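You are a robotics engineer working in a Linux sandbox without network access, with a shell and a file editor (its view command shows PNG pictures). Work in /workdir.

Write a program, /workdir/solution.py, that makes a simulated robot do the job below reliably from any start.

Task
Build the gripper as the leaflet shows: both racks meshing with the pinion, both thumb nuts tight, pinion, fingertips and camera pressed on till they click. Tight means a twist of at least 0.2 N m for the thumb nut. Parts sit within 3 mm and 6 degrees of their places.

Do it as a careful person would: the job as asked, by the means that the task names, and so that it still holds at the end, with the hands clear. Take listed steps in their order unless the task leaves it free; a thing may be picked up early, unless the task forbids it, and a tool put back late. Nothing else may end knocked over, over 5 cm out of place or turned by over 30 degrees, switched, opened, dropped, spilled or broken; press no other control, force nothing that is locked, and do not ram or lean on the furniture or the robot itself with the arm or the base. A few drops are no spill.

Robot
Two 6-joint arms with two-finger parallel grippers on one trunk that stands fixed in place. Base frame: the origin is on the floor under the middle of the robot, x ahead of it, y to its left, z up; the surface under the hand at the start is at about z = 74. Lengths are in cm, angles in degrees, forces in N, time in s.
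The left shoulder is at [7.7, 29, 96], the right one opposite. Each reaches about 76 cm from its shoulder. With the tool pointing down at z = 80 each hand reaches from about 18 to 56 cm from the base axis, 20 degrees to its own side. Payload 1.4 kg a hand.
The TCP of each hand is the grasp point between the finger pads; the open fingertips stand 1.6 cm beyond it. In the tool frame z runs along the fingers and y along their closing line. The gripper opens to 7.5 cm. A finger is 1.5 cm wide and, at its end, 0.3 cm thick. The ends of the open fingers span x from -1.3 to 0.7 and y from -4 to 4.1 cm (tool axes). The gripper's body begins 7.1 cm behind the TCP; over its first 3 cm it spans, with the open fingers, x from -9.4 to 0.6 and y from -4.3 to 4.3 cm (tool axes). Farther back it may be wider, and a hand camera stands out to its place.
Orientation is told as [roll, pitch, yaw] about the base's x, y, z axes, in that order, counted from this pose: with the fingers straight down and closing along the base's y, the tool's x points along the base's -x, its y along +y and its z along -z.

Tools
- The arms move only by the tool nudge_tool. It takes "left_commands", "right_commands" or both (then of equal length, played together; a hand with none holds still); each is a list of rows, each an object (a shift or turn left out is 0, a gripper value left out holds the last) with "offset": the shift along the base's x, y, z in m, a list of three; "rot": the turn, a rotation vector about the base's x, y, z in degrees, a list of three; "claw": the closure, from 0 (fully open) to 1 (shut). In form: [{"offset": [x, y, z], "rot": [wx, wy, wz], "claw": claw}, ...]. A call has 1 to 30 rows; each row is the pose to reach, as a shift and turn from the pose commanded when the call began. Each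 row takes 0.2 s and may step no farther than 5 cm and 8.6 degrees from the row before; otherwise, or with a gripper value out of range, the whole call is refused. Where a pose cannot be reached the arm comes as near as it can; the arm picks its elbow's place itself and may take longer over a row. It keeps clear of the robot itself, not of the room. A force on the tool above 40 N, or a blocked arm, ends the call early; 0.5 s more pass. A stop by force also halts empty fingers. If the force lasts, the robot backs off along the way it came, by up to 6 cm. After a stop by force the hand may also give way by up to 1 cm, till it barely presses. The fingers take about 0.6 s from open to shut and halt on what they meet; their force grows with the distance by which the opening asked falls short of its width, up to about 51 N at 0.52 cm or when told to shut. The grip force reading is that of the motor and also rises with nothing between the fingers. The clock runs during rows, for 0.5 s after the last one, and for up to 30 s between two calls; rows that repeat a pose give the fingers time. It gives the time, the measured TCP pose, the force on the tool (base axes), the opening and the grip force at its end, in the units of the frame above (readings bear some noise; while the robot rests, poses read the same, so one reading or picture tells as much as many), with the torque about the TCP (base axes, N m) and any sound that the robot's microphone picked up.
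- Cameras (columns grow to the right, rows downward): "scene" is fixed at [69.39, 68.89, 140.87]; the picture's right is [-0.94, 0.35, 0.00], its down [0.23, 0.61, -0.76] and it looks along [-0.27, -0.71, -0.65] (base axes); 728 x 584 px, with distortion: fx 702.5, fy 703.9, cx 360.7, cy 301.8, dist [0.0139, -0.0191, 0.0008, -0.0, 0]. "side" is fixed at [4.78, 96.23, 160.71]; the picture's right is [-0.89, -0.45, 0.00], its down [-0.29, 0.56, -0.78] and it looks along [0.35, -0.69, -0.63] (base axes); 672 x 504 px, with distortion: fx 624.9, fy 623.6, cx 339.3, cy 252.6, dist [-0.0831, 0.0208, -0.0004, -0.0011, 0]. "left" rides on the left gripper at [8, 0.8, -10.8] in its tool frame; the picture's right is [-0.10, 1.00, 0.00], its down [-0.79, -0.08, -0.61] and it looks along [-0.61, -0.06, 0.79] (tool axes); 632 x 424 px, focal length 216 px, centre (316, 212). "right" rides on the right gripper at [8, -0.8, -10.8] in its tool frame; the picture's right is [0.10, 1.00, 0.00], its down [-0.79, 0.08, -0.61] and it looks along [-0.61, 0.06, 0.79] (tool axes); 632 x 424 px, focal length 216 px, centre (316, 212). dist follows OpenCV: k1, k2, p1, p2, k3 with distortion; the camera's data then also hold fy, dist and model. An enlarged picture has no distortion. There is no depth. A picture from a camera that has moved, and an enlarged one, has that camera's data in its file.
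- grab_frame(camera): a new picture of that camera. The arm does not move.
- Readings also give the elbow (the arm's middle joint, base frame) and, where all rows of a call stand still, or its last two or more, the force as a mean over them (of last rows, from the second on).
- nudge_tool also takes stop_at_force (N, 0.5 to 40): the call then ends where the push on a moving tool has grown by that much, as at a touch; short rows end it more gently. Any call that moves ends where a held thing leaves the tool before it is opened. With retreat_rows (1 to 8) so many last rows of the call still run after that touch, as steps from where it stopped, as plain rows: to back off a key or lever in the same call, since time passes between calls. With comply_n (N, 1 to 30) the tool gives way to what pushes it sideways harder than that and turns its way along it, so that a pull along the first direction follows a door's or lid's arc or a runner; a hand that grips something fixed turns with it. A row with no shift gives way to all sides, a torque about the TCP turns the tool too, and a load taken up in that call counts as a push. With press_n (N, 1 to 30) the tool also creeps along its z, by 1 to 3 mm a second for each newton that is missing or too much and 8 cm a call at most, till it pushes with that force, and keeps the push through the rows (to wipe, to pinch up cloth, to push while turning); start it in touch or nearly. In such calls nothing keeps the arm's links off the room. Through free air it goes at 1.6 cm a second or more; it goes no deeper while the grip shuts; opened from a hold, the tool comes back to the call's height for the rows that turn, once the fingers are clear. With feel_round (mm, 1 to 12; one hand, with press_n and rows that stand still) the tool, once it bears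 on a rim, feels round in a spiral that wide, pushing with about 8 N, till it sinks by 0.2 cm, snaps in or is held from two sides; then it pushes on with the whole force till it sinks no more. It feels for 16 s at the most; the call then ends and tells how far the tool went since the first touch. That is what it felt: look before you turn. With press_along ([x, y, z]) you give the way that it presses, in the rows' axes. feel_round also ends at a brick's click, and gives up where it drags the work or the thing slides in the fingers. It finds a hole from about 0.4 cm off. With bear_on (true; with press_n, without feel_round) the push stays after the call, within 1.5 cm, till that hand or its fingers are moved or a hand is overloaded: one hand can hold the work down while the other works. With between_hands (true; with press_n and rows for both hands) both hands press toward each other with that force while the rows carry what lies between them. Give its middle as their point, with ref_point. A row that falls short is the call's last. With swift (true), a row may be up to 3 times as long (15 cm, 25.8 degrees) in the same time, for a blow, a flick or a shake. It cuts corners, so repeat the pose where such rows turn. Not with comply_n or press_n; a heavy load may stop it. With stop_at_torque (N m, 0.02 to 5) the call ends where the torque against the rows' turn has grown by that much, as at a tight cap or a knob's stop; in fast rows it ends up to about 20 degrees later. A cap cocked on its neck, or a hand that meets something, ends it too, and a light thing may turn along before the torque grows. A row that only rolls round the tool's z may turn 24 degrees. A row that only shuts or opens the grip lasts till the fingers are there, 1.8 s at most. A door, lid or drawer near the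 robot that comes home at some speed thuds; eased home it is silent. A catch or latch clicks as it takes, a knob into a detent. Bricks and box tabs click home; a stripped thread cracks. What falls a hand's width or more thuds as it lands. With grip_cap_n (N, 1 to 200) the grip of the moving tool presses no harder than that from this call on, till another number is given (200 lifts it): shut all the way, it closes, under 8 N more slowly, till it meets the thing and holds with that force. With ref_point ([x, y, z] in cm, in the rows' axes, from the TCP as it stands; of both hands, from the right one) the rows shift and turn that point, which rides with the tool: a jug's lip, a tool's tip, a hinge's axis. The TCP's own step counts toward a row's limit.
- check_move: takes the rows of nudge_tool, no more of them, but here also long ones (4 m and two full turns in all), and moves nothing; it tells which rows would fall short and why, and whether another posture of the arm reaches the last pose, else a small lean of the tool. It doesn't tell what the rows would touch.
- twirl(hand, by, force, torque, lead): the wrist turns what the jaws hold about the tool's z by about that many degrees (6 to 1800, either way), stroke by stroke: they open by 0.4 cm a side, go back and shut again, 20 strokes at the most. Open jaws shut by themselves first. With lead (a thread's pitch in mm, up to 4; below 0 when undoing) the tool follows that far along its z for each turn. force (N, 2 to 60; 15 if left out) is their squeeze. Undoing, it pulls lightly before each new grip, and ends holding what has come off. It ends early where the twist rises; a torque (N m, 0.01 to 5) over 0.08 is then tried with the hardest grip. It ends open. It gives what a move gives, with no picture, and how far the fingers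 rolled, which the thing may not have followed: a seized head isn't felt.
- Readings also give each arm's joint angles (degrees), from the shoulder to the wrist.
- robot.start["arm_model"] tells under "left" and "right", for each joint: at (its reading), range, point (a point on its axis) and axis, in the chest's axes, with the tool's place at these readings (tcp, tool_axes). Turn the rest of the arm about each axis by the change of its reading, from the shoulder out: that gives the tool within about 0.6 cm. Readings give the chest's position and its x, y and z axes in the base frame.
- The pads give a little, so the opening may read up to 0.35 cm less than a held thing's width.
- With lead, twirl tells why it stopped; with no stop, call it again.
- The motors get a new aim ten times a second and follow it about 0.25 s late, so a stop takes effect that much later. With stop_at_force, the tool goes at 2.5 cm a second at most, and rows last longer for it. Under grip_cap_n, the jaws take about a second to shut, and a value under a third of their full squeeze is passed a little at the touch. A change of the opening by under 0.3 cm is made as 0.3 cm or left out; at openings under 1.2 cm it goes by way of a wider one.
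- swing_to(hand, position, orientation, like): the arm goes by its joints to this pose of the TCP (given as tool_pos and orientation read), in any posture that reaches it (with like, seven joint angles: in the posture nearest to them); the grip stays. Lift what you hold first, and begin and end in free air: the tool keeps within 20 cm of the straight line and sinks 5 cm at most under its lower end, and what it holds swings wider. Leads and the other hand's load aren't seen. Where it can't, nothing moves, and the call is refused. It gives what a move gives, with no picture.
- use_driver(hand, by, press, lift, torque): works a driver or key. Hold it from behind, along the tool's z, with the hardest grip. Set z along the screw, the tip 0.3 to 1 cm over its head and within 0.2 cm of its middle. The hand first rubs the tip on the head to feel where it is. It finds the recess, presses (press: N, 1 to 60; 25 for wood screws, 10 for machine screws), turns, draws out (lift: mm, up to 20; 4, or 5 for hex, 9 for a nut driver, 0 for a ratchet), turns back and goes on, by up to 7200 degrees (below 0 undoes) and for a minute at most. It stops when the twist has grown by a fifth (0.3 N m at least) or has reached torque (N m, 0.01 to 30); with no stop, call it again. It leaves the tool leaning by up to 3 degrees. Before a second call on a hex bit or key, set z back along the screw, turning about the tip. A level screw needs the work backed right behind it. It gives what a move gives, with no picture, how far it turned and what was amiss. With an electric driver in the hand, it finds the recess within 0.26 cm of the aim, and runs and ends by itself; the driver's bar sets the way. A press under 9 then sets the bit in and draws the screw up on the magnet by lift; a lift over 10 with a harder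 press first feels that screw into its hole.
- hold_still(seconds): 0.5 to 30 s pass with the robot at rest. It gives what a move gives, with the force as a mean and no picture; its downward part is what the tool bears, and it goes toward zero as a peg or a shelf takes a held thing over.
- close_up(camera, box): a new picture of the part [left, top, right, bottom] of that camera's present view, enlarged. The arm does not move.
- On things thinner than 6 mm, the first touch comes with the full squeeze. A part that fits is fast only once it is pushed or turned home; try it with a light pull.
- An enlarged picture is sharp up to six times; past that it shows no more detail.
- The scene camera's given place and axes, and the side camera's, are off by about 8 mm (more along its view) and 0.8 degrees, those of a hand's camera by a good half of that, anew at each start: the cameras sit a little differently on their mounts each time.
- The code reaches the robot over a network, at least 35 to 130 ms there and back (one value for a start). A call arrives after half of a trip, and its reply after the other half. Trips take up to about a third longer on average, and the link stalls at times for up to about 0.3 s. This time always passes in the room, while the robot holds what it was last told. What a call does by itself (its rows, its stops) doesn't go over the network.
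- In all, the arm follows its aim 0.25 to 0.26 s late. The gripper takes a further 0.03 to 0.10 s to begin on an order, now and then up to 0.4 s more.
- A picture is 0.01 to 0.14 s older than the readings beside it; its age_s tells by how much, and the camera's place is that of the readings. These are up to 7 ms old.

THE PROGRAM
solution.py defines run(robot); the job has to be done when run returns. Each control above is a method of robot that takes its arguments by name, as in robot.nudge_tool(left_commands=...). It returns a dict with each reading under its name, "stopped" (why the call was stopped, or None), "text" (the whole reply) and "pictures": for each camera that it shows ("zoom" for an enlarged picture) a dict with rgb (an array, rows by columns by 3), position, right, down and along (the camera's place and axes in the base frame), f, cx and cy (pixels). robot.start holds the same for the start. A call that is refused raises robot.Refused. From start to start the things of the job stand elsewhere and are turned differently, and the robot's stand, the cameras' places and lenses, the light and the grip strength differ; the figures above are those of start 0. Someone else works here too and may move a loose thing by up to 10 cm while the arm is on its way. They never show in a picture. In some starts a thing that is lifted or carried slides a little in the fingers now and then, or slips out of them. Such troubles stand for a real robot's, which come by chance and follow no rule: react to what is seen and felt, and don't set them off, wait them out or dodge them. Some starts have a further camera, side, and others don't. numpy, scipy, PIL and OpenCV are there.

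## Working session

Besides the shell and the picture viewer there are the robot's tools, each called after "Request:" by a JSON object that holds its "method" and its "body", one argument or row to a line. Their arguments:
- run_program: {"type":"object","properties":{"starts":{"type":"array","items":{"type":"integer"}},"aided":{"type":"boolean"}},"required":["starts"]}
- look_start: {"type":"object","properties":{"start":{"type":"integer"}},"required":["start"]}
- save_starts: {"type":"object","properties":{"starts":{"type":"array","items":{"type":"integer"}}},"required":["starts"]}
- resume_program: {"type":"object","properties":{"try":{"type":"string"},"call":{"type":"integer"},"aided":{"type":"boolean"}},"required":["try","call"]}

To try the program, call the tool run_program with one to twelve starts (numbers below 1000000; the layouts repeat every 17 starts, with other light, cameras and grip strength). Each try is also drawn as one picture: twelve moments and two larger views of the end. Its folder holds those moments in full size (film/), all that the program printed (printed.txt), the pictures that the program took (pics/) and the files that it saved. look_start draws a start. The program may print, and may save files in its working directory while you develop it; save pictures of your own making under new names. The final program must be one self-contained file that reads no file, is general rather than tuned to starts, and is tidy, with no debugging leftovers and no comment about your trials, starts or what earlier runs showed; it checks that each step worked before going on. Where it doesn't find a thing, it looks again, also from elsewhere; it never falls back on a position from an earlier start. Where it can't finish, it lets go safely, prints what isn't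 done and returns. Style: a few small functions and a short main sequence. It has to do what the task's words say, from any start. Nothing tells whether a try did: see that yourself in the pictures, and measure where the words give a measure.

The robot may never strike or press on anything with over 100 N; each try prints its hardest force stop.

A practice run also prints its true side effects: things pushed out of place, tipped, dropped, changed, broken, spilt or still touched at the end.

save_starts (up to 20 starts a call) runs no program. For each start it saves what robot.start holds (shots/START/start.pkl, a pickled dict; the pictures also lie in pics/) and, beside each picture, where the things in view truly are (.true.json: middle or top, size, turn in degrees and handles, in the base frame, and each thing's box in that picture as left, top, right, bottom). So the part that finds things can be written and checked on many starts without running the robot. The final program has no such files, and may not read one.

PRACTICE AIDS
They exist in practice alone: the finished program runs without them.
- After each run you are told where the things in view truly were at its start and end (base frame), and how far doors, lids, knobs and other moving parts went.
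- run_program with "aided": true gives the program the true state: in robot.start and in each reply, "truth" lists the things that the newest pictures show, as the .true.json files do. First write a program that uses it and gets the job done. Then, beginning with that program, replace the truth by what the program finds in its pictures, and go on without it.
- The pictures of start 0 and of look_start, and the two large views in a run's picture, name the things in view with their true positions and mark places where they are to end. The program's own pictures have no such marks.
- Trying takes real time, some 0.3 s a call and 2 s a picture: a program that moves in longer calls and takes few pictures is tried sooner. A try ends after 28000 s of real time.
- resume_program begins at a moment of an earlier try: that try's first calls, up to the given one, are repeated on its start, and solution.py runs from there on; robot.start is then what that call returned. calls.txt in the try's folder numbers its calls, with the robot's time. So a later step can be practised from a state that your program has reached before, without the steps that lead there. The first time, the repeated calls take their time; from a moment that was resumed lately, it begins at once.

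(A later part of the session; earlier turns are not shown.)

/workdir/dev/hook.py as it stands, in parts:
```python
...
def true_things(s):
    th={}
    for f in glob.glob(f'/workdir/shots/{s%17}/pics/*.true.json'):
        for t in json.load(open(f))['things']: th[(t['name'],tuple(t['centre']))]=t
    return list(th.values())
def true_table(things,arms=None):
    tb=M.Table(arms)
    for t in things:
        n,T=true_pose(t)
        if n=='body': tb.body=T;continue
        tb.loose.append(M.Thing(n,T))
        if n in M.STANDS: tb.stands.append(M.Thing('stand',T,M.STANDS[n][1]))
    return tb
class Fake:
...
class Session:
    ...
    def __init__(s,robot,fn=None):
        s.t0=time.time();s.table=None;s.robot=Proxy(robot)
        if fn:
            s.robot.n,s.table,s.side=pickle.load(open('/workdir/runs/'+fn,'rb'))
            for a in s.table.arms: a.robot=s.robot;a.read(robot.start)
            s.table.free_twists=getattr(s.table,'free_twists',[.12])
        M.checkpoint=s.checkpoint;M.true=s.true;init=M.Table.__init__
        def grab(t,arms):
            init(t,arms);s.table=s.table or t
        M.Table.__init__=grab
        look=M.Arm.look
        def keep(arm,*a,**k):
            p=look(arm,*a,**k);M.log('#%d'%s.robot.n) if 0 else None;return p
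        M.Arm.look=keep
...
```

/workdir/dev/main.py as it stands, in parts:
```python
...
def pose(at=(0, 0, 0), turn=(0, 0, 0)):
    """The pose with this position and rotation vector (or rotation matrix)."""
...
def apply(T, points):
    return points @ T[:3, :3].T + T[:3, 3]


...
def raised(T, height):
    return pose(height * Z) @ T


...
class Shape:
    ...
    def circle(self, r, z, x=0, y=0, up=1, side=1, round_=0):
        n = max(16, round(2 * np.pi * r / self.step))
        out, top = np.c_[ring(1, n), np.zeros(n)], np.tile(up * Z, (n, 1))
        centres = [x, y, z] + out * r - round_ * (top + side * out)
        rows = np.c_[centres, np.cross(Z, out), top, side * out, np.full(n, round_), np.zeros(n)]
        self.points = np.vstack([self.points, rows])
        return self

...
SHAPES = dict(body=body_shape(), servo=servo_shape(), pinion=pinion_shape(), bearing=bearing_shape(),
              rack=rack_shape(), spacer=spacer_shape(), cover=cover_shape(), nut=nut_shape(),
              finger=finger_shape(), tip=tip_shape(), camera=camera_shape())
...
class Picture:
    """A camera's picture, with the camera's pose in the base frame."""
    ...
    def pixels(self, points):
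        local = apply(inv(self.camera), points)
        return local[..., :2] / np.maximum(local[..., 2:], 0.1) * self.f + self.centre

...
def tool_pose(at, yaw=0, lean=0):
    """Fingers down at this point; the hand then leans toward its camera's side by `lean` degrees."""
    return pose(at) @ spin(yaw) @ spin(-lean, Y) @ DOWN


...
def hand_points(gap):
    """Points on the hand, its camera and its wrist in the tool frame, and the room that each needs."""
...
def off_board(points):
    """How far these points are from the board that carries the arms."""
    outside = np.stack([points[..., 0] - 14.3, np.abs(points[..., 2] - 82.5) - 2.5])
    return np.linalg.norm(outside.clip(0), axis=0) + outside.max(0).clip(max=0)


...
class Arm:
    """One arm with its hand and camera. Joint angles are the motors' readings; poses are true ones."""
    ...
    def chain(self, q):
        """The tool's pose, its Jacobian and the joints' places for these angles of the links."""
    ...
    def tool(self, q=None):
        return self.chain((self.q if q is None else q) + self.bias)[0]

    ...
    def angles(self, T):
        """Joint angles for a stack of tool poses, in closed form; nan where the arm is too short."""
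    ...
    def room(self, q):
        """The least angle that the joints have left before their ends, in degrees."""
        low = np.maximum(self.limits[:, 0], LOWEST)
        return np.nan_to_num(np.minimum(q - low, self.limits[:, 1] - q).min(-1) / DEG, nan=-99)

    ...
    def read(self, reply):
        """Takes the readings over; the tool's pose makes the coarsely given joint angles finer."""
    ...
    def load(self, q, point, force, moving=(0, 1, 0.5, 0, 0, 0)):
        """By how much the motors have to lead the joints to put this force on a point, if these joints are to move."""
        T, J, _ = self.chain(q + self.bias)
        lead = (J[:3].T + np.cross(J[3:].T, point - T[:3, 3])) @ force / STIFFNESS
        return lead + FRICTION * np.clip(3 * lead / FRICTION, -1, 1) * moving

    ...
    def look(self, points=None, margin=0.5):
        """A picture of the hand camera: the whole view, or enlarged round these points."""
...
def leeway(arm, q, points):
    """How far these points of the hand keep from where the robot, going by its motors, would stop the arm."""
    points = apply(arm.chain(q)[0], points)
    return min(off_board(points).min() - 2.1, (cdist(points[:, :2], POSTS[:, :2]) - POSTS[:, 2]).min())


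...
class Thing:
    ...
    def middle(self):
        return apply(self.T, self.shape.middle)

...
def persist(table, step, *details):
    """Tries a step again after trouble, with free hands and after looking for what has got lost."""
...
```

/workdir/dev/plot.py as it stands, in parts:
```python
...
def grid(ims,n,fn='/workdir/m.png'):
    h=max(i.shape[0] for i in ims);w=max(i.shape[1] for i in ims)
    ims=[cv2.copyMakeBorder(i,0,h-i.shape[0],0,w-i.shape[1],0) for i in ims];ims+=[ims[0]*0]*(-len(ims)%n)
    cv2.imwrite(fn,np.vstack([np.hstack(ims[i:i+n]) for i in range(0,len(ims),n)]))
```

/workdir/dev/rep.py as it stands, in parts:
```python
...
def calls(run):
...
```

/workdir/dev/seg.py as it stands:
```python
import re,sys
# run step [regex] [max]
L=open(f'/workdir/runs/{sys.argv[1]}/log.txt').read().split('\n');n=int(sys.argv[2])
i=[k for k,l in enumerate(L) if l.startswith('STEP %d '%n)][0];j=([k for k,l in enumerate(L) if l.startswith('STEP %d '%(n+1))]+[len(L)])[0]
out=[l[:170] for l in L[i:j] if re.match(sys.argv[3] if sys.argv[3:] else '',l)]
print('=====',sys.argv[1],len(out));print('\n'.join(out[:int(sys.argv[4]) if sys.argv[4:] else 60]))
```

```bash
cd /workdir/dev && cat > t_near3.py <<'E'
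from hook import *
from main import *
B=np.load('/workdir/data/biases.npy')
arms=[Arm(Fake(2),h) for h in('left','right')];tb=true_table(true_things(2),arms);tb.body=None
th=min((t for t in tb.loose if t.name=='tip'),key=lambda t:t.middle[0]);print(th.middle, np.degrees(arms[0].limits).round().tolist())
P=hand_points(2.28+1.6)[0]
for b in [np.zeros((2,6)),*B[::2]]:
    arms[0].bias,arms[1].bias=b;o=[]
    for arm in arms:
        for yaw in (25,12,0):
            best=(-9,)
            for lean in range(0,-45,-5):
                T=tool_pose(th.middle+[0,0,0],yaw,lean)@pose([0,0,-1.05])
                q=arm.angles(T);q2=arm.angles(raised(T,5))
                if min(arm.room(q),arm.room(q2))>3 and apply(T,P)[:,2].min()>74.05:
                    best=max(best,(round(min(leeway(arm,arm.angles(raised(T,up)),P) for up in (0,2.4,4.8)),1),lean,round(float(min(arm.room(q),arm.room(q2))))))
            o.append(str(best))
        o.append('|')
    print(*o, (arms[0].chain(arms[0].angles(T))[0][:3,3]-T[:3,3]).round(1),(arms[1].chain(arms[1].angles(T))[0][:3,3]-T[:3,3]).round(1))
for arm in arms:
  arm.bias=np.zeros(6)
  for lean in range(0,-45,-10):
    T=tool_pose(th.middle+[0,0,0],25,lean)@pose([0,0,-1.05]);q=arm.angles(T);pts=apply(arm.chain(q)[0],P)
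    print(arm.side,lean,np.degrees(q).round(),np.degrees(arm.angles(raised(T,5))).round(),off_board(pts).min().round(1),P[off_board(pts).argmin()].round(1))
E
python3 t_near3.py; ls ../runs/042_start36/ | head -50; ls ../runs/042_start36/pics | tail -30
```

```text
[17.6  -4.4  74.75] [[-148.0, 173.0], [-88.0, 118.0], [2.0, 175.0], [-88.0, 88.0], [2.0, 178.0], [-118.0, 118.0]]
(np.float64(-0.3), -10, 33) (np.float64(0.1), -10, 42) (np.float64(0.5), -15, 35) | (np.float64(-0.3), -10, 40) (np.float64(0.1), -10, 43) (np.float64(0.6), -15, 42) | [-0.  0.  0.] [ 0.  0. -0.]
(np.float64(-0.0), -10, 31) (np.float64(0.3), -10, 39) (np.float64(0.7), -10, 35) | (np.float64(-1.0), -20, 33) (np.float64(-0.6), -15, 41) (np.float64(-0.2), -10, 48) | [0.8 1.1 1. ] [-0.6  1.2 -0.1]
(np.float64(-0.5), -10, 35) (np.float64(-0.0), -10, 42) (np.float64(0.2), -10, 38) | (np.float64(-0.4), -10, 39) (np.float64(0.1), -10, 42) (np.float64(0.4), -15, 41) | [-0.2 -0.3  0. ] [-0.1 -0.1  0.1]
(np.float64(-0.9), -10, 33) (np.float64(-0.5), -5, 43) (np.float64(-0.0), -10, 38) | (np.float64(-0.8), -15, 35) (np.float64(-0.4), -5, 46) (np.float64(-0.0), -10, 45) | [-0.5 -0.1  0.3] [-0.4 -0.4  0.5]
(np.float64(-0.2), -10, 33) (np.float64(0.2), -15, 41) (np.float64(0.6), -15, 36) | (np.float64(-0.2), -10, 41) (np.float64(0.2), -15, 39) (np.float64(0.6), -15, 42) | [ 0.1 -0.5 -0.1] [ 0.1  0.  -0. ]
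(np.float64(-0.1), -10, 31) (np.float64(0.2), -10, 41) (np.float64(0.6), -15, 34) | (np.float64(-1.0), -15, 37) (np.float64(-0.5), -15, 40) (np.float64(-0.1), -10, 47) | [0.3 0.6 0.4] [-0.5  1.2 -0. ]
(np.float64(0.1), -20, 35) (np.float64(0.5), -20, 35) (np.float64(0.8), -15, 32) | (np.float64(-1.1), -15, 38) (np.float64(-0.7), -10, 46) (np.float64(-0.3), -10, 48) | [1.3 0.8 1.3] [-0.6  1.4 -0.4]
(np.float64(-0.3), -15, 32) (np.float64(0.1), -20, 42) (np.float64(0.4), -15, 38) | (np.float64(0.3), -20, 32) (np.float64(0.3), -20, 36) (np.float64(0.2), -20, 40) | [-0.1 -2.2 -0.3] [ 0.8 -0.5 -0.8]
(np.float64(-0.2), -10, 34) (np.float64(0.3), -15, 38) (np.float64(0.6), -15, 33) | (np.float64(-0.6), -10, 41) (np.float64(-0.1), -10, 43) (np.float64(0.4), -15, 43) | [0.  0.7 0.1] [-0.3  0.5 -0.1]
left 0 [ 64.  37. 111.  33.  90.  89.] [ 64.  30. 108.  42.  90.  89.] 0.8 [ 0.7  4.5 -5.6]
left -10 [ 60.  39. 110.  32.  80.  85.] [ 60.  32. 108.  42.  80.  85.] 1.8 [ 0.7  4.5 -5.6]
left -20 [ 55.  42. 108.  33.  70.  80.] [ 55.  35. 107.  42.  70.  80.] 2.7 [ 0.7  3.9 -4.3]
left -30 [ 52.  47. 105.  36.  61.  75.] [ 52.  39. 104.  44.  61.  75.] 3.5 [ 0.7  3.5 -3.2]
left -40 [ 48.  53. 101.  40.  52.  69.] [ 48.  45. 101.  47.  52.  69.] 4.1 [ 0.7  3.1 -2.2]
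right 0 [ 60.  30. 123.  27.  90.  35.] [ 60.  22. 120.  38.  90.  35.] 0.8 [ 0.7  4.5 -5.6]
right -10 [ 57.  37. 114.  38.  85.  32.] [ 57.  30. 111.  48.  85.  32.] 1.8 [ 0.7  4.5 -5.6]
right -20 [ 55.  45. 103.  49.  80.  29.] [ 55.  38. 102.  58.  80.  29.] 2.7 [ 0.7  3.9 -4.3]
right -30 [53. 54. 92. 61. 76. 25.] [53. 47. 92. 68. 76. 25.] 3.5 [ 0.7  3.5 -3.2]
right -40 [52. 64. 80. 73. 73. 21.] [52. 57. 81. 79. 73. 21.] 4.1 [ 0.7  3.1 -2.2]
10begin_1066.pkl
10hover_1078.pkl
10screw_842.pkl
11begin_1363.pkl
11hover_1377.pkl
11screw_1115.pkl
12begin_1417.pkl
12hover_1446.pkl
13begin_1476.pkl
1begin_129.pkl
1hover_196.pkl
2begin_274.pkl
2hover_287.pkl
3begin_327.pkl
3hover_339.pkl
4begin_379.pkl
4hover_397.pkl
5begin_495.pkl
5hover_511.pkl
6begin_618.pkl
6hover_634.pkl
7begin_671.pkl
7hover_683.pkl
8begin_737.pkl
8hover_754.pkl
9begin_802.pkl
9hover_818.pkl
calls.txt
film
film.png
fits139.jpg
fits1479.jpg
fits1504.jpg
fits1529.jpg
fits1557.jpg
fits1585.jpg
fits1613.jpg
fits1639.jpg
log.txt
pics
printed.txt
replies.txt
solution.py
884_zoom.json
884_zoom.png
885_zoom.json
885_zoom.png
887_zoom.json
887_zoom.png
888_zoom.json
888_zoom.png
889_zoom.json
889_zoom.png
892_zoom.json
892_zoom.png
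893_zoom.json
893_zoom.png
894_zoom.json
894_zoom.png
899_zoom.json
899_zoom.png
901_zoom.json
901_zoom.png
914_zoom.json
914_zoom.png
931_zoom.json
931_zoom.png
949_zoom.json
949_zoom.png
966_zoom.json
966_zoom.png
983_zoom.json
983_zoom.png
```

```bash
cd /workdir/dev && ls ../runs/042_start36/pics | grep -E '^1(4[7-9]|5[0-3])[0-9]_.*png' | tr '\n' ' '; cat plot.py; cat ../runs/042_start36/pics/1479_zoom.json
```

```text
1470_zoom.png 1472_zoom.png 1473_zoom.png 1475_zoom.png 1478_zoom.png 1479_zoom.png 1480_zoom.png 1483_zoom.png 1485_zoom.png 1490_zoom.png 1492_zoom.png 1500_zoom.png 1502_zoom.png 1507_zoom.png 1510_zoom.png 1511_zoom.png 1513_zoom.png 1514_zoom.png 1515_zoom.png 1517_zoom.png 1518_zoom.png 1519_zoom.png 1524_zoom.png 1525_zoom.png 1526_zoom.png 1528_zoom.png 1529_zoom.png 1530_zoom.png 1532_zoom.png 1533_zoom.png 1534_zoom.png 1537_zoom.png 1538_zoom.png 1539_zoom.png import numpy as np,cv2
def panel(series,w=420,h=300,title='',xl=None,yl=None,line=False):
    im=np.full((h,w,3),255,np.uint8)
    X=np.concatenate([np.asarray(s[0],float) for s in series]);Y=np.concatenate([np.asarray(s[1],float) for s in series])
    xl=xl or (X.min(),X.max());yl=yl or (Y.min(),Y.max())
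    f=lambda x,y:(int(35+(x-xl[0])/(xl[1]-xl[0]+1e-9)*(w-45)),int(h-18-(y-yl[0])/(yl[1]-yl[0]+1e-9)*(h-35)))
    for ax,l in enumerate((xl,yl)):
        st=10**np.floor(np.log10((l[1]-l[0]+1e-9)/3));st*=[1,2,5][int(np.searchsorted([7,15],(l[1]-l[0])/st))]
        for t in np.arange(np.ceil(l[0]/st)*st,l[1]+1e-9,st):
            a,b=(f(t,yl[0]),f(t,yl[1])) if ax==0 else (f(xl[0],t),f(xl[1],t))
            cv2.line(im,a,b,(220,220,220));cv2.putText(im,'%g'%round(t,6),(a[0]-8,h-4) if ax==0 else (0,a[1]+4),0,.35,(0,0,0))
    for s,c in zip(series,[(255,0,0),(0,0,255),(0,150,0),(0,140,255),(200,0,200),(0,0,0)]*3):
        P=[f(x,y) for x,y in zip(*s)]
        for p in P: cv2.circle(im,p,2,c,-1)
        if line: cv2.polylines(im,[np.array(P)],0,c)
    cv2.putText(im,title,(40,12),0,.45,(0,0,0));return im
def grid(ims,n,fn='/workdir/m.png'):
    h=max(i.shape[0] for i in ims);w=max(i.shape[1] for i in ims)
    ims=[cv2.copyMakeBorder(i,0,h-i.shape[0],0,w-i.shape[1],0) for i in ims];ims+=[ims[0]*0]*(-len(ims)%n)
    cv2.imwrite(fn,np.vstack([np.hstack(ims[i:i+n]) for i in range(0,len(ims),n)]))
{"position": [38.3, 29.42, 94.5], "right": [0.8901, 0.4416, 0.1123], "down": [-0.17, 0.0932, 0.981], "along": [0.4227, -0.8924, 0.158], "f": 289.2, "cx": 422.7, "cy": 283.6, "age_s": 0.03}
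```

```bash
cd /workdir/dev && cat > t_b.py <<'E'
from hook import *
from main import *
from plot import grid
fs=sorted(glob.glob('../runs/042_start36/pics/*.json'),key=lambda f:int(os.path.basename(f).split('_')[0]))
ims=[]
for f in fs:
    d=json.load(open(f));n=int(os.path.basename(f).split('_')[0])
    if n>1470 and d['position'][0]<19 and abs(d['position'][1]+5)<22 and 'zoom' in f and len(ims)<8:
        d['rgb']=cv2.imread(f[:-4]+'png')[...,::-1];p=Picture(d);im=(255*(d['rgb'][...,::-1]/255.)**.7).astype(np.uint8)
        for x,z,c in ((14.3,85,(0,0,255)),(14.3,80,(255,0,0)),(16.3,85,(0,255,255))):
            uv=p.pixels(np.array([[x,y,z] for y in np.arange(-30,20,.5)]));cv2.polylines(im,[uv.astype(np.int32)],0,c,2)
        cv2.circle(im,tuple(p.pixels(np.array([17.6,-4.4,74.75])).astype(int).tolist()),6,(255,0,255),2)
        cv2.putText(im,f"{n} {d['position']}",(5,25),0,.8,(255,255,255),2);ims.append(cv2.resize(im,(360,242),interpolation=cv2.INTER_AREA))
grid(ims,4)
E
python3 t_b.py
```

```text
(no output)
```

View /workdir/m.png

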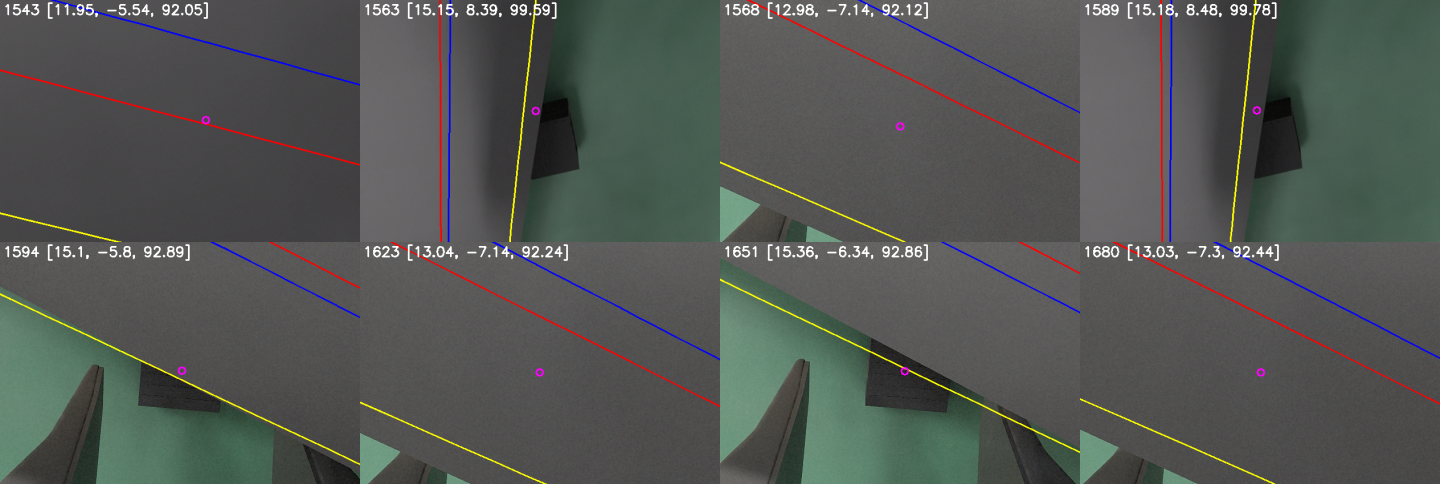

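```bash
cd /workdir && for s in 46 47; do for k in 13 14; do python3 dev/seg.py 042_start$s $k '==|pick|TROU|held 0|ident|TRUE|put' 40 | cut -c1-150; done; done
```

```text
===== 042_start46 39
== tip right 3 w 2.28 at [ 29. -14.  75.] lean -2 0
pick 0.73 [0.3 1.5 -2.2 -0.4 -0.8 -0.2]
pick 0.74 [-0.2 0.1 -0.3 -0.4 -0.3 -0.1]
held 0 0.55 0.55 [0.1 0.1 -0.8 0.1 -0.2 -1.3] gap -0.15
held 0 0.52 0.52 [0.1 0.0 -0.2 0.0 0.0 0.1] gap -0.15
put [-4.9 -0.0 -2.1 -0.3 0.7 -0.1]
== tip left 2 w 2.28 at [ 33. -29.  75.] lean 50 -40
pick 0.47 [9.6 -13.0 3.0 0.2 -0.3 3.4]
pick 0.37 [-2.9 -6.7 0.9 0.6 -0.4 1.2]
held 0 0.54 0.54 [-0.3 -0.4 -0.5 -0.3 -0.8 0.2] gap -0.15
held 0 0.48 0.69 [3.0 -0.2 -8.1 0.2 -3.8 0.1] gap -0.15
put [-0.9 1.3 8.9 -0.1 1.1 0.1]
== tip left 1 w 2.28 at [33. 29. 75.] lean 0 -1
pick 0.38 [-7.2 -14.7 0.8 -0.3 0.4 -5.7]
pick 0.4 [-2.5 -2.8 -2.1 -0.1 0.2 0.6]
held 0 0.46 0.65 [-5.9 -0.3 9.5 -0.3 -7.3 0.3] gap -0.18
held 0 0.63 0.63 [-0.4 -0.1 0.7 0.2 0.6 0.2] gap -0.18
TROUBLE the tip does not go home call 1701 t 2127.2
held 0 0.45 0.6 [-4.1 -1.0 6.6 0.2 -5.9 0.1] gap -0.18
put [-2.4 1.1 -4.5 0.5 0.3 0.0]
identify [35.3 15.3 74.8] 3.03 [('tip', 5.9), ('tip', 5.9)]
== tip left 3 w 2.28 at [36. 15. 75.] lean 2 0
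pick 0.72 [-8.2 -2.3 -3.5 0.1 0.1 0.5]
pick 0.64 [-0.2 0.0 -0.3 0.0 -0.1 -0.1]
held 0 0.63 0.63 [-0.2 0.5 -0.8 -0.0 -0.9 -0.4] gap -0.18
held 0 0.57 0.57 [-0.0 -0.0 0.1 0.1 0.5 0.2] gap -0.18
put [-3.3 -0.1 -2.3 0.1 0.6 0.1]
== tip left 2 w 2.28 at [33. 28. 75.] lean 50 -40
pick 0.76 [-1.3 0.6 -2.6 -0.3 -0.3 0.3]
pick 0.62 [0.4 -1.6 -0.1 0.6 0.3 0.2]
held 0 0.65 0.65 [1.5 0.1 -2.6 -0.4 0.8 -0.3] gap -0.18
held 0 0.63 0.63 [-1.4 0.2 1.8 -0.3 -0.8 -0.2] gap -0.18
put [-0.5 0.4 -1.5 0.0 0.3 -0.0]
== tip left 1 w 2.28 at [33. 29. 75.] lean -10 -11
pick 0.62 [1.2 -1.1 -1.8 0.4 -0.1 -0.7]
pick 0.63 [0.3 -0.3 -0.4 0.0 0.2 0.1]
held 0 0.48 0.68 [-3.1 -0.3 5.6 -0.4 4.4 -0.6] gap -0.15
held 0 0.61 0.61 [0.3 -0.0 -0.6 -0.2 -0.4 -0.2] gap -0.15
TRUE (2.06 -0.14 foot 10.2 top 12.7 yaw -179 tilt 0) body [46.0, 14.6, 77.8] -93.0
===== 042_start46 12
== tip right 2 w 2.28 at [ 61. -23.  75.] lean 51 -40
pick 0.76 [-1.5 2.5 -1.9 0.2 0.2 0.3]
pick 0.76 [-0.1 0.2 0.2 0.2 0.2 -0.0]
held 0 0.69 0.69 [1.3 0.3 -1.2 0.5 4.0 0.3] gap -0.18
held 0 0.44 0.66 [-1.6 -0.1 -0.4 -0.0 -4.2 0.0] gap -0.18
put [-0.1 1.9 2.3 0.5 -0.2 0.6]
== tip left 1 w 2.28 at [33. 12. 75.] lean 0 -1
pick 0.66 [-3.7 -2.7 -1.3 0.3 0.2 0.7]
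pick 0.68 [-0.9 -1.8 0.0 0.2 0.2 -0.1]
held 0 0.67 0.67 [-0.7 0.1 2.0 -0.2 2.8 -0.2] gap -0.15
held 0 0.65 0.65 [-0.0 -0.8 0.1 0.2 0.3 0.1] gap -0.15
TRUE (2.06 -0.14 foot 10.2 top 12.7 yaw -179 tilt 0) (-2.24 -0.17 foot 10.2 top 12.7 yaw 179 tilt 0) body [46.0, 14.6, 77.8] -93.0
===== 042_start47 18
== tip right 3 w 2.28 at [ 29. -24.  75.] lean 0 0
pick 0.65 [0.1 2.8 -0.7 0.0 -0.0 0.1]
pick 0.65 [-0.0 0.5 -0.2 -0.0 -0.0 0.1]
held 0 0.46 0.69 [-1.1 0.7 9.9 0.1 -29.1 0.1] gap -0.17
held 0 0.65 0.65 [0.0 -0.0 -0.1 -0.0 -0.0 0.1] gap -0.17
put [-2.0 -1.2 0.8 -0.3 0.2 -0.1]
== tip right 2 w 2.28 at [ 47. -23.  75.] lean 50 -40
pick 0.61 [1.8 -3.1 -1.3 -0.6 -0.3 -0.2]
pick 0.61 [0.4 -0.2 -0.2 -0.4 -0.1 -0.2]
held 0 0.63 0.63 [-0.5 -0.1 -0.3 -0.2 -0.3 0.1] gap -0.17
held 0 0.75 0.75 [1.6 -0.4 -2.0 1.0 0.8 0.6] gap -0.17
put [-0.6 -2.0 2.3 -0.9 0.3 -0.2]
== tip right 1 w 2.28 at [ 36. -21.  75.] lean 0 0
pick 0.71 [0.9 -0.9 -1.0 -0.1 0.2 -0.7]
pick 0.7 [-0.5 -0.0 -0.1 -0.2 0.1 0.1]
held 0 0.34 0.64 [-3.4 0.9 3.6 -0.8 6.3 0.7] gap -0.17
held 0 0.66 0.66 [0.0 0.0 -0.1 -0.1 -0.3 -0.1] gap -0.17
TRUE (2.04 -0.01 foot 10.2 top 12.7 yaw 1 tilt 0) body [36.7, -33.6, 77.8] -4.0
===== 042_start47 24
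== tip left 3 w 2.28 at [ 26. -10.  75.] lean 0 0
pick 0.66 [-0.7 -0.3 1.3 -0.0 0.0 0.2]
pick 0.69 [0.7 -0.2 -0.2 -0.0 0.0 0.0]
held 0 0.62 0.62 [-0.1 0.5 -0.8 -0.1 -1.5 0.2] gap -0.17
held 0 0.58 0.58 [-0.1 -0.6 -0.1 0.3 -1.2 0.2] gap -0.17
put [-2.2 -1.0 -3.0 -0.2 0.4 -0.2]
== tip right 2 w 2.28 at [32. 30. 75.] lean 50 -40
pick 0.4 [8.1 10.5 1.8 0.0 0.0 1.4]
pick 0.27 [8.2 18.9 0.4 -0.0 0.1 -0.6]
TROUBLE the tip is not where it was call 1319 t 1965.9
identify [31.9 29.9 74.8] 3.19 [('tip', 4.6), ('tip', 3.4)]
identify [31.9 29.7 74.5] 3.19 [('tip', 7.7), ('tip', 5.4)]
== tip left 2 w 2.28 at [32. 30. 75.] lean 50 -40
pick 0.61 [1.7 -4.1 -1.9 -0.2 -0.2 -0.2]
pick 0.61 [-0.1 -0.7 0.2 -0.1 -0.2 -0.9]
held 0 0.6 0.6 [-0.8 -0.4 -0.0 -0.3 -0.7 0.0] gap -0.17
held 0 0.71 0.71 [0.4 0.0 -0.6 -0.3 0.2 -0.1] gap -0.17
put [-1.5 0.1 -0.1 -0.3 0.8 0.2]
== tip right 1 w 2.28 at [33. -1. 75.] lean 0 -1
pick 0.73 [0.1 3.3 1.0 -0.0 0.2 0.2]
pick 0.72 [-0.2 0.3 -0.1 -0.0 0.1 0.1]
held 0 0.62 0.62 [-0.5 -0.2 1.0 0.1 1.6 0.9] gap -0.17
held 0 0.56 0.56 [-0.6 0.1 1.3 0.3 1.5 0.3] gap -0.17
TRUE (2.04 -0.01 foot 10.2 top 12.7 yaw 1 tilt 0) (-2.28 0.09 foot 10.2 top 12.7 yaw 0 tilt 0) body [36.7, -33.6, 77.8] -4.0
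```

```bash
cd /workdir && head -c 2500 runs/042_start46/replies.txt; echo ....; grep -n -m3 -B1 -A22 'heard' runs/042_start46/replies.txt | cut -c1-300 | head -60; ls runs/042_start46/pics | sort -n | head -8; grep -c -E '^#[0-9]+ (close_up|grab_frame)' runs/042_start46/replies.txt; ls runs/042_start46/pics/*.png | wc -l
```

```text
#1 close_up {'camera': 'left', 'box': [190, 135, 448, 308]} rows=0
2.45 times; it has an f, cx and cy of its own
#2 close_up {'camera': 'right', 'box': [183, 136, 440, 308]} rows=0
2.46 times; it has an f, cx and cy of its own
#3 nudge_tool {} rows=30
t: 6.8
left_tool_pos: [25.24, 47.58, 98.71]
left_orientation: [0.4, 0.6, 0.7]
left_wrist_force: [-0.4, 0.2, 0.7]
left_torque: [-0.02, -0.04, 0.01]
left_finger_gap: 7.49
left_grip_force: 0.0
left_joint angles: [-36.4, 5.2, 0.0, 97.6, 77.4, 90.6, -35.6]
left_elbow: [9.51, 32.6, 122.3]
right_tool_pos: [25.83, -49.44, 98.19]
right_orientation: [0.3, -8.7, -51.4]
right_wrist_force: [4.9, -3.9, 3.2]
right_torque: [0.01, 0.06, -0.08]
right_finger_gap: 7.49
right_grip_force: 0.1
right_joint angles: [-45.1, 2.7, 0.0, 100.5, 68.1, 90.7, 6.3]
right_elbow: [8.32, -32.29, 122.4]
right joints allow a turn about the tool's z of: [120.0, -130.0]
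chest position: [0.01, -0.0, 96.0]
chest axes: [[1.0, 0.0, 0.0], [0.0, 1.0, 0.0], [0.0, 0.0, 1.0]]
#4 nudge_tool {} rows=7
t: 8.9
left_tool_pos: [25.24, 47.58, 98.71]
left_orientation: [0.4, 0.6, 0.7]
left_wrist_force: [0.7, 0.1, 0.5]
left_torque: [-0.02, 0.0, -0.01]
left_finger_gap: 7.49
left_grip_force: 0.0
left_joint angles: [-36.4, 5.2, 0.0, 97.6, 77.4, 90.6, -35.6]
left_elbow: [9.51, 32.6, 122.3]
right_tool_pos: [19.87, -54.02, 97.96]
right_orientation: [-0.5, -10.0, -60.0]
right_wrist_force: [-0.3, 1.3, 0.0]
right_torque: [-0.03, 0.06, 0.0]
right_finger_gap: 7.49
right_grip_force: 0.1
right_joint angles: [-59.7, 1.5, 0.0, 102.2, 66.3, 90.5, 0.2]
right_elbow: [7.41, -32.3, 122.41]
right joints allow a turn about the tool's z of: [120.0, -120.0]
chest position: [0.01, -0.0, 96.0]
chest axes: [[1.0, 0.0, 0.0], [0.0, 1.0, 0.0], [0.0, 0.0, 1.0]]
#5 nudge_tool {} rows=20
t: 13.5
left_tool_pos: [29.02, 22.04, 93.86]
left_orientation: [0.0, 12.2, -0.3]
left_wrist_force: [-0.2, 0.6, -0.7]
left_torque: [-0.02, -0.04, -0.06]
left_finger_gap: 7.49
left_grip_force: 0.1
left_joint angles: [14.5, 14.6, 0.0, 100.9, 76.3, 87.0, 13.9]
left_elbow: [14.37, 27.79, 121.5]
right_tool_pos: [19.87, -54.02, 97.96]
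right_orientation: [-0.4, -10.0, -60.0]
right_wrist_force: [1.1, 0.0, 0.3]
right_torque: [0.01, 0.04, -0.03]
right_finger_gap: 7.49
right_grip_force: 0.0
right_joint angles: [-59.8, 1.5, 0.0, 102.2, 66.3, 90.5, 0.2]
right_elbow: [7.41, -32.3, 122.41]
left joints allow a turn about the tool's z of: [140.0, -100.0]
chest position: [0.01, -0.0, 96.0]
chest axes: [[1.0, 0.0, 0.0], [0.0, 1.0, 0.0],....
1509-chest axes: [[1.0, 0.0, 0.0], [0.0, 1.0, 0.0], [0.0, 0.0, 1.0]]
1510:heard: thud
1511-stopped in row 6 (left hand): the held thing left the tool; the commanded pose is now the measured one
1512-#117 swing_to {'hand': 'left', 'position': [49.28, 1.94, 92.61], 'orientation': [-7.500000000000003, -19.0, 3.200000000000003], 'like': [31.73204319649917, 48.66449056072576, 0.0, 47.909618871510965, 63.605600535641784, 94.42656294671838, 32.898042195774686]} rows=0
1513-t: 247.1
1514-left_tool_pos: [49.27, 1.84, 92.61]
1515-left_orientation: [-7.8, -18.7, 4.1]
1516-left_wrist_force: [5.2, -4.2, 2.8]
1517-left_torque: [-0.06, 0.1, 0.08]
1518-left_finger_gap: 0.0
1519-left_grip_force: 39.2
1520-left_joint angles: [31.7, 48.8, 0.0, 47.6, 63.8, 94.4, 33.8]
1521-left_elbow: [24.6, 18.51, 113.41]
1522-right_tool_pos: [19.45, -55.14, 98.49]
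1523-right_orientation: [-4.8, -12.0, -57.3]
1524-right_wrist_force: [-0.4, 0.2, -1.1]
1525-right_torque: [0.02, -0.01, 0.03]
1526-right_finger_gap: 7.49
1527-right_grip_force: 0.0
1528-right_joint angles: [-59.0, 1.1, 0.0, 101.7, 65.1, 94.4, -1.7]
1529-right_elbow: [7.31, -32.09, 122.4]
1530-chest position: [0.01, -0.0, 96.0]
1531-chest axes: [[1.0, 0.0, 0.0], [0.0, 1.0, 0.0], [0.0, 0.0, 1.0]]
1532-#118 nudge_tool {} rows=1
--
3411-chest axes: [[1.0, 0.0, 0.0003], [0.0, 1.0, 0.0001], [-0.0003, -0.0001, 1.0]]
3412:heard: snap
3413-#260 nudge_tool {} rows=2
3414-t: 451.8
3415-left_tool_pos: [48.11, 12.93, 80.49]
3416-left_orientation: [-4.0, 1.3, 80.1]
3417-left_wrist_force: [-0.8, -0.2, 1.9]
3418-left_torque: [0.01, -0.03, 0.0]
3419-left_finger_gap: 2.59
3420-left_grip_force: 51.4
3421-left_joint angles: [16.2, 43.5, 0.0, 85.7, 46.7, 89.1, 96.4]
3422-left_elbow: [25.4, 24.41, 115.21]
3423-right_tool_pos: [35.84, -1.99, 89.2]
3424-right_orientation: [-5.7, -42.1, 109.2]
3425-right_wrist_force: [1.2, 0.1, -0.7]
3426-right_torque: [-0.06, -0.01, -0.05]
3427-right_finger_gap: 7.49
3428-right_grip_force: 0.0
3429-right_joint angles: [33.1, 19.9, 0.0, 105.8, 35.2, 51.4, -67.1]
3430-right_elbow: [15.21, -24.01, 120.8]
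3431-left joints allow a turn about the tool's z of: [220.0, -20.0]
3432-chest position: [-0.0, -0.0, 96.0]
3433-chest axes: [[1.0, 0.0, 0.0001], [0.0, 1.0, 0.0], [-0.0001, 0.0, 1.0]]
3434-#261 nudge_tool {} rows=2
--
26125-chest axes: [[1.0, 0.0, 0.0003], [0.0, 1.0, 0.0001], [-0.0003, -0.0001, 1.0]]
26126:heard: snap
26127-#1805 nudge_tool {} rows=2
26128-t: 2300.1
26129-left_tool_pos: [46.89, 12.07, 87.41]
26130-left_orientation: [-5.0, 10.7, 89.7]
26131-left_wrist_force: [-0.4, 0.1, 3.0]
26132-left_torque: [0.08, 0.06, 0.0]
26133-left_finger_gap: 2.24
26134-left_grip_force: 50.4
000_left.json
000_left.png
000_right.json
000_right.png
000_scene.json
000_scene.png
000_side.json
000_side.png
698
702
```

```bash
cd /workdir && cp -r src src_042 && mkdir -p dev042 && cp dev/main.py dev/hook.py dev/plot.py dev042/ && cat > dev042/replay.py <<'E'
"replays recorded runs step by step and dumps what pick and check_hold saw"
from hook import *
import re
class End(Exception): pass
class Replay:
    class Refused(Exception): pass
    def __init__(s,run):
        s.dir='/workdir/runs/'+run;s.calls={};fs=sorted((f for f in glob.glob(s.dir+'/pics/*.png') if not os.path.basename(f).startswith('000')),key=lambda f:int(os.path.basename(f).split('_')[0]));k=0
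        for b in re.split(r'(?m)^#(?=\d+ )',open(s.dir+'/replies.txt').read())[1:]:
            h,t=b.split('\n',1);n,name=h.split()[:2];r=dict(text=t,stopped=None)
            for l in t.split('\n'):
                if l.startswith('stopped'): r['stopped']=l
                elif ': ' in l:
                    a,v=l.split(': ',1)
                    try: r[a]=json.loads(v)
                    except Exception: r[a]=v
            if name in('close_up','grab_frame'): r['file']=fs[k];k+=1
            s.calls[int(n)]=name,r
    def __getattr__(s,k):
        def g(**a):
            s.n+=1
            if s.n not in s.calls: raise s.Refused()
            name,r=s.calls[s.n]
            if name!=k: raise End((s.n,name,k))
            if 'file' in r:
                d=json.load(open(r['file'][:-3]+'json'));d['rgb']=cv2.imread(r['file'])[...,::-1].copy();s.file=r['file']
                return dict(r,pictures={'zoom':d,a['camera']:d})
            return r
        return g
def thin(b): return [(next((n for n,x in M.SHAPES.items() if x is sh),None),T,m) for sh,T,m in b]
OUT=[];look=M.Arm.look;LOG=[]
def look2(arm,*a,**k):
    p=look(arm,*a,**k);p.file=R.file;p.gap=arm.gap;p.tool=arm.tool();LAST[0]=p;return p
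LAST=[None];M.Arm.look=look2;M.log=lambda *a:LOG.append(a)
measure=M.measure
def measure2(arm,shapes,T,spread,slide=0.,blockers=()):
    r=measure(arm,shapes,T,spread,slide,blockers);p=LAST[0]
    OUT.append(dict(kind='pick',run=run,call=R.n,name=thin([(shapes[0][0],0,0)])[0][0],file=p.file,camera=p.camera,tool=p.tool,gap=p.gap,T=T,spread=spread,slide=slide,blockers=thin(blockers),out=r));return r
M.measure=measure2;ch=M.check_hold
def ch2(arm,others=(),blockers=()):
    T0=arm.held.T.copy();n=R.n
    try: ch(arm,others,blockers)
    finally:
        if R.n>n:
            p=LAST[0];l=[x for x in LOG if x[0]=='held'][-1]
            OUT.append(dict(kind='hold',run=run,call=R.n,name=arm.held.name,width=arm.held.width,file=p.file,camera=p.camera,tool=p.tool,gap=p.gap,T=p.tool@T0,blockers=thin(blockers),others=len(others),out=(p.tool@arm.held.T,l[3]),first=l[2]))
M.check_hold=ch2
for run in sys.argv[1:]:
    R=Replay(run);OUT.clear()
    for fn in sorted(glob.glob(R.dir+'/*begin*.pkl'),key=lambda f:int(os.path.basename(f).split('begin')[0])):
        R.n,tb,_=pickle.load(open(fn,'rb'))
        for a in tb.arms: a.robot=R;a.reply={}
        try: M.persist(tb,M.build_in)
        except (End,M.Trouble) as e: print(run,os.path.basename(fn),repr(e))
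    pickle.dump(OUT,open(f'/workdir/data/seen_{run}.pkl','wb'));print(run,len(OUT),flush=True)
E
cd dev042 && export OMP_NUM_THREADS=1 OPENBLAS_NUM_THREADS=1 && (python3 replay.py 042_start{46,35,36,37,41,42} > a.txt 2>&1 &) ; cd /workdir/dev042; (OMP_NUM_THREADS=1 OPENBLAS_NUM_THREADS=1 python3 replay.py 042_start{47,44,48,49,50,51} > b.txt 2>&1 &); sleep 150; cat a.txt b.txt
```

```text
042_start46 258
042_start47 213
```

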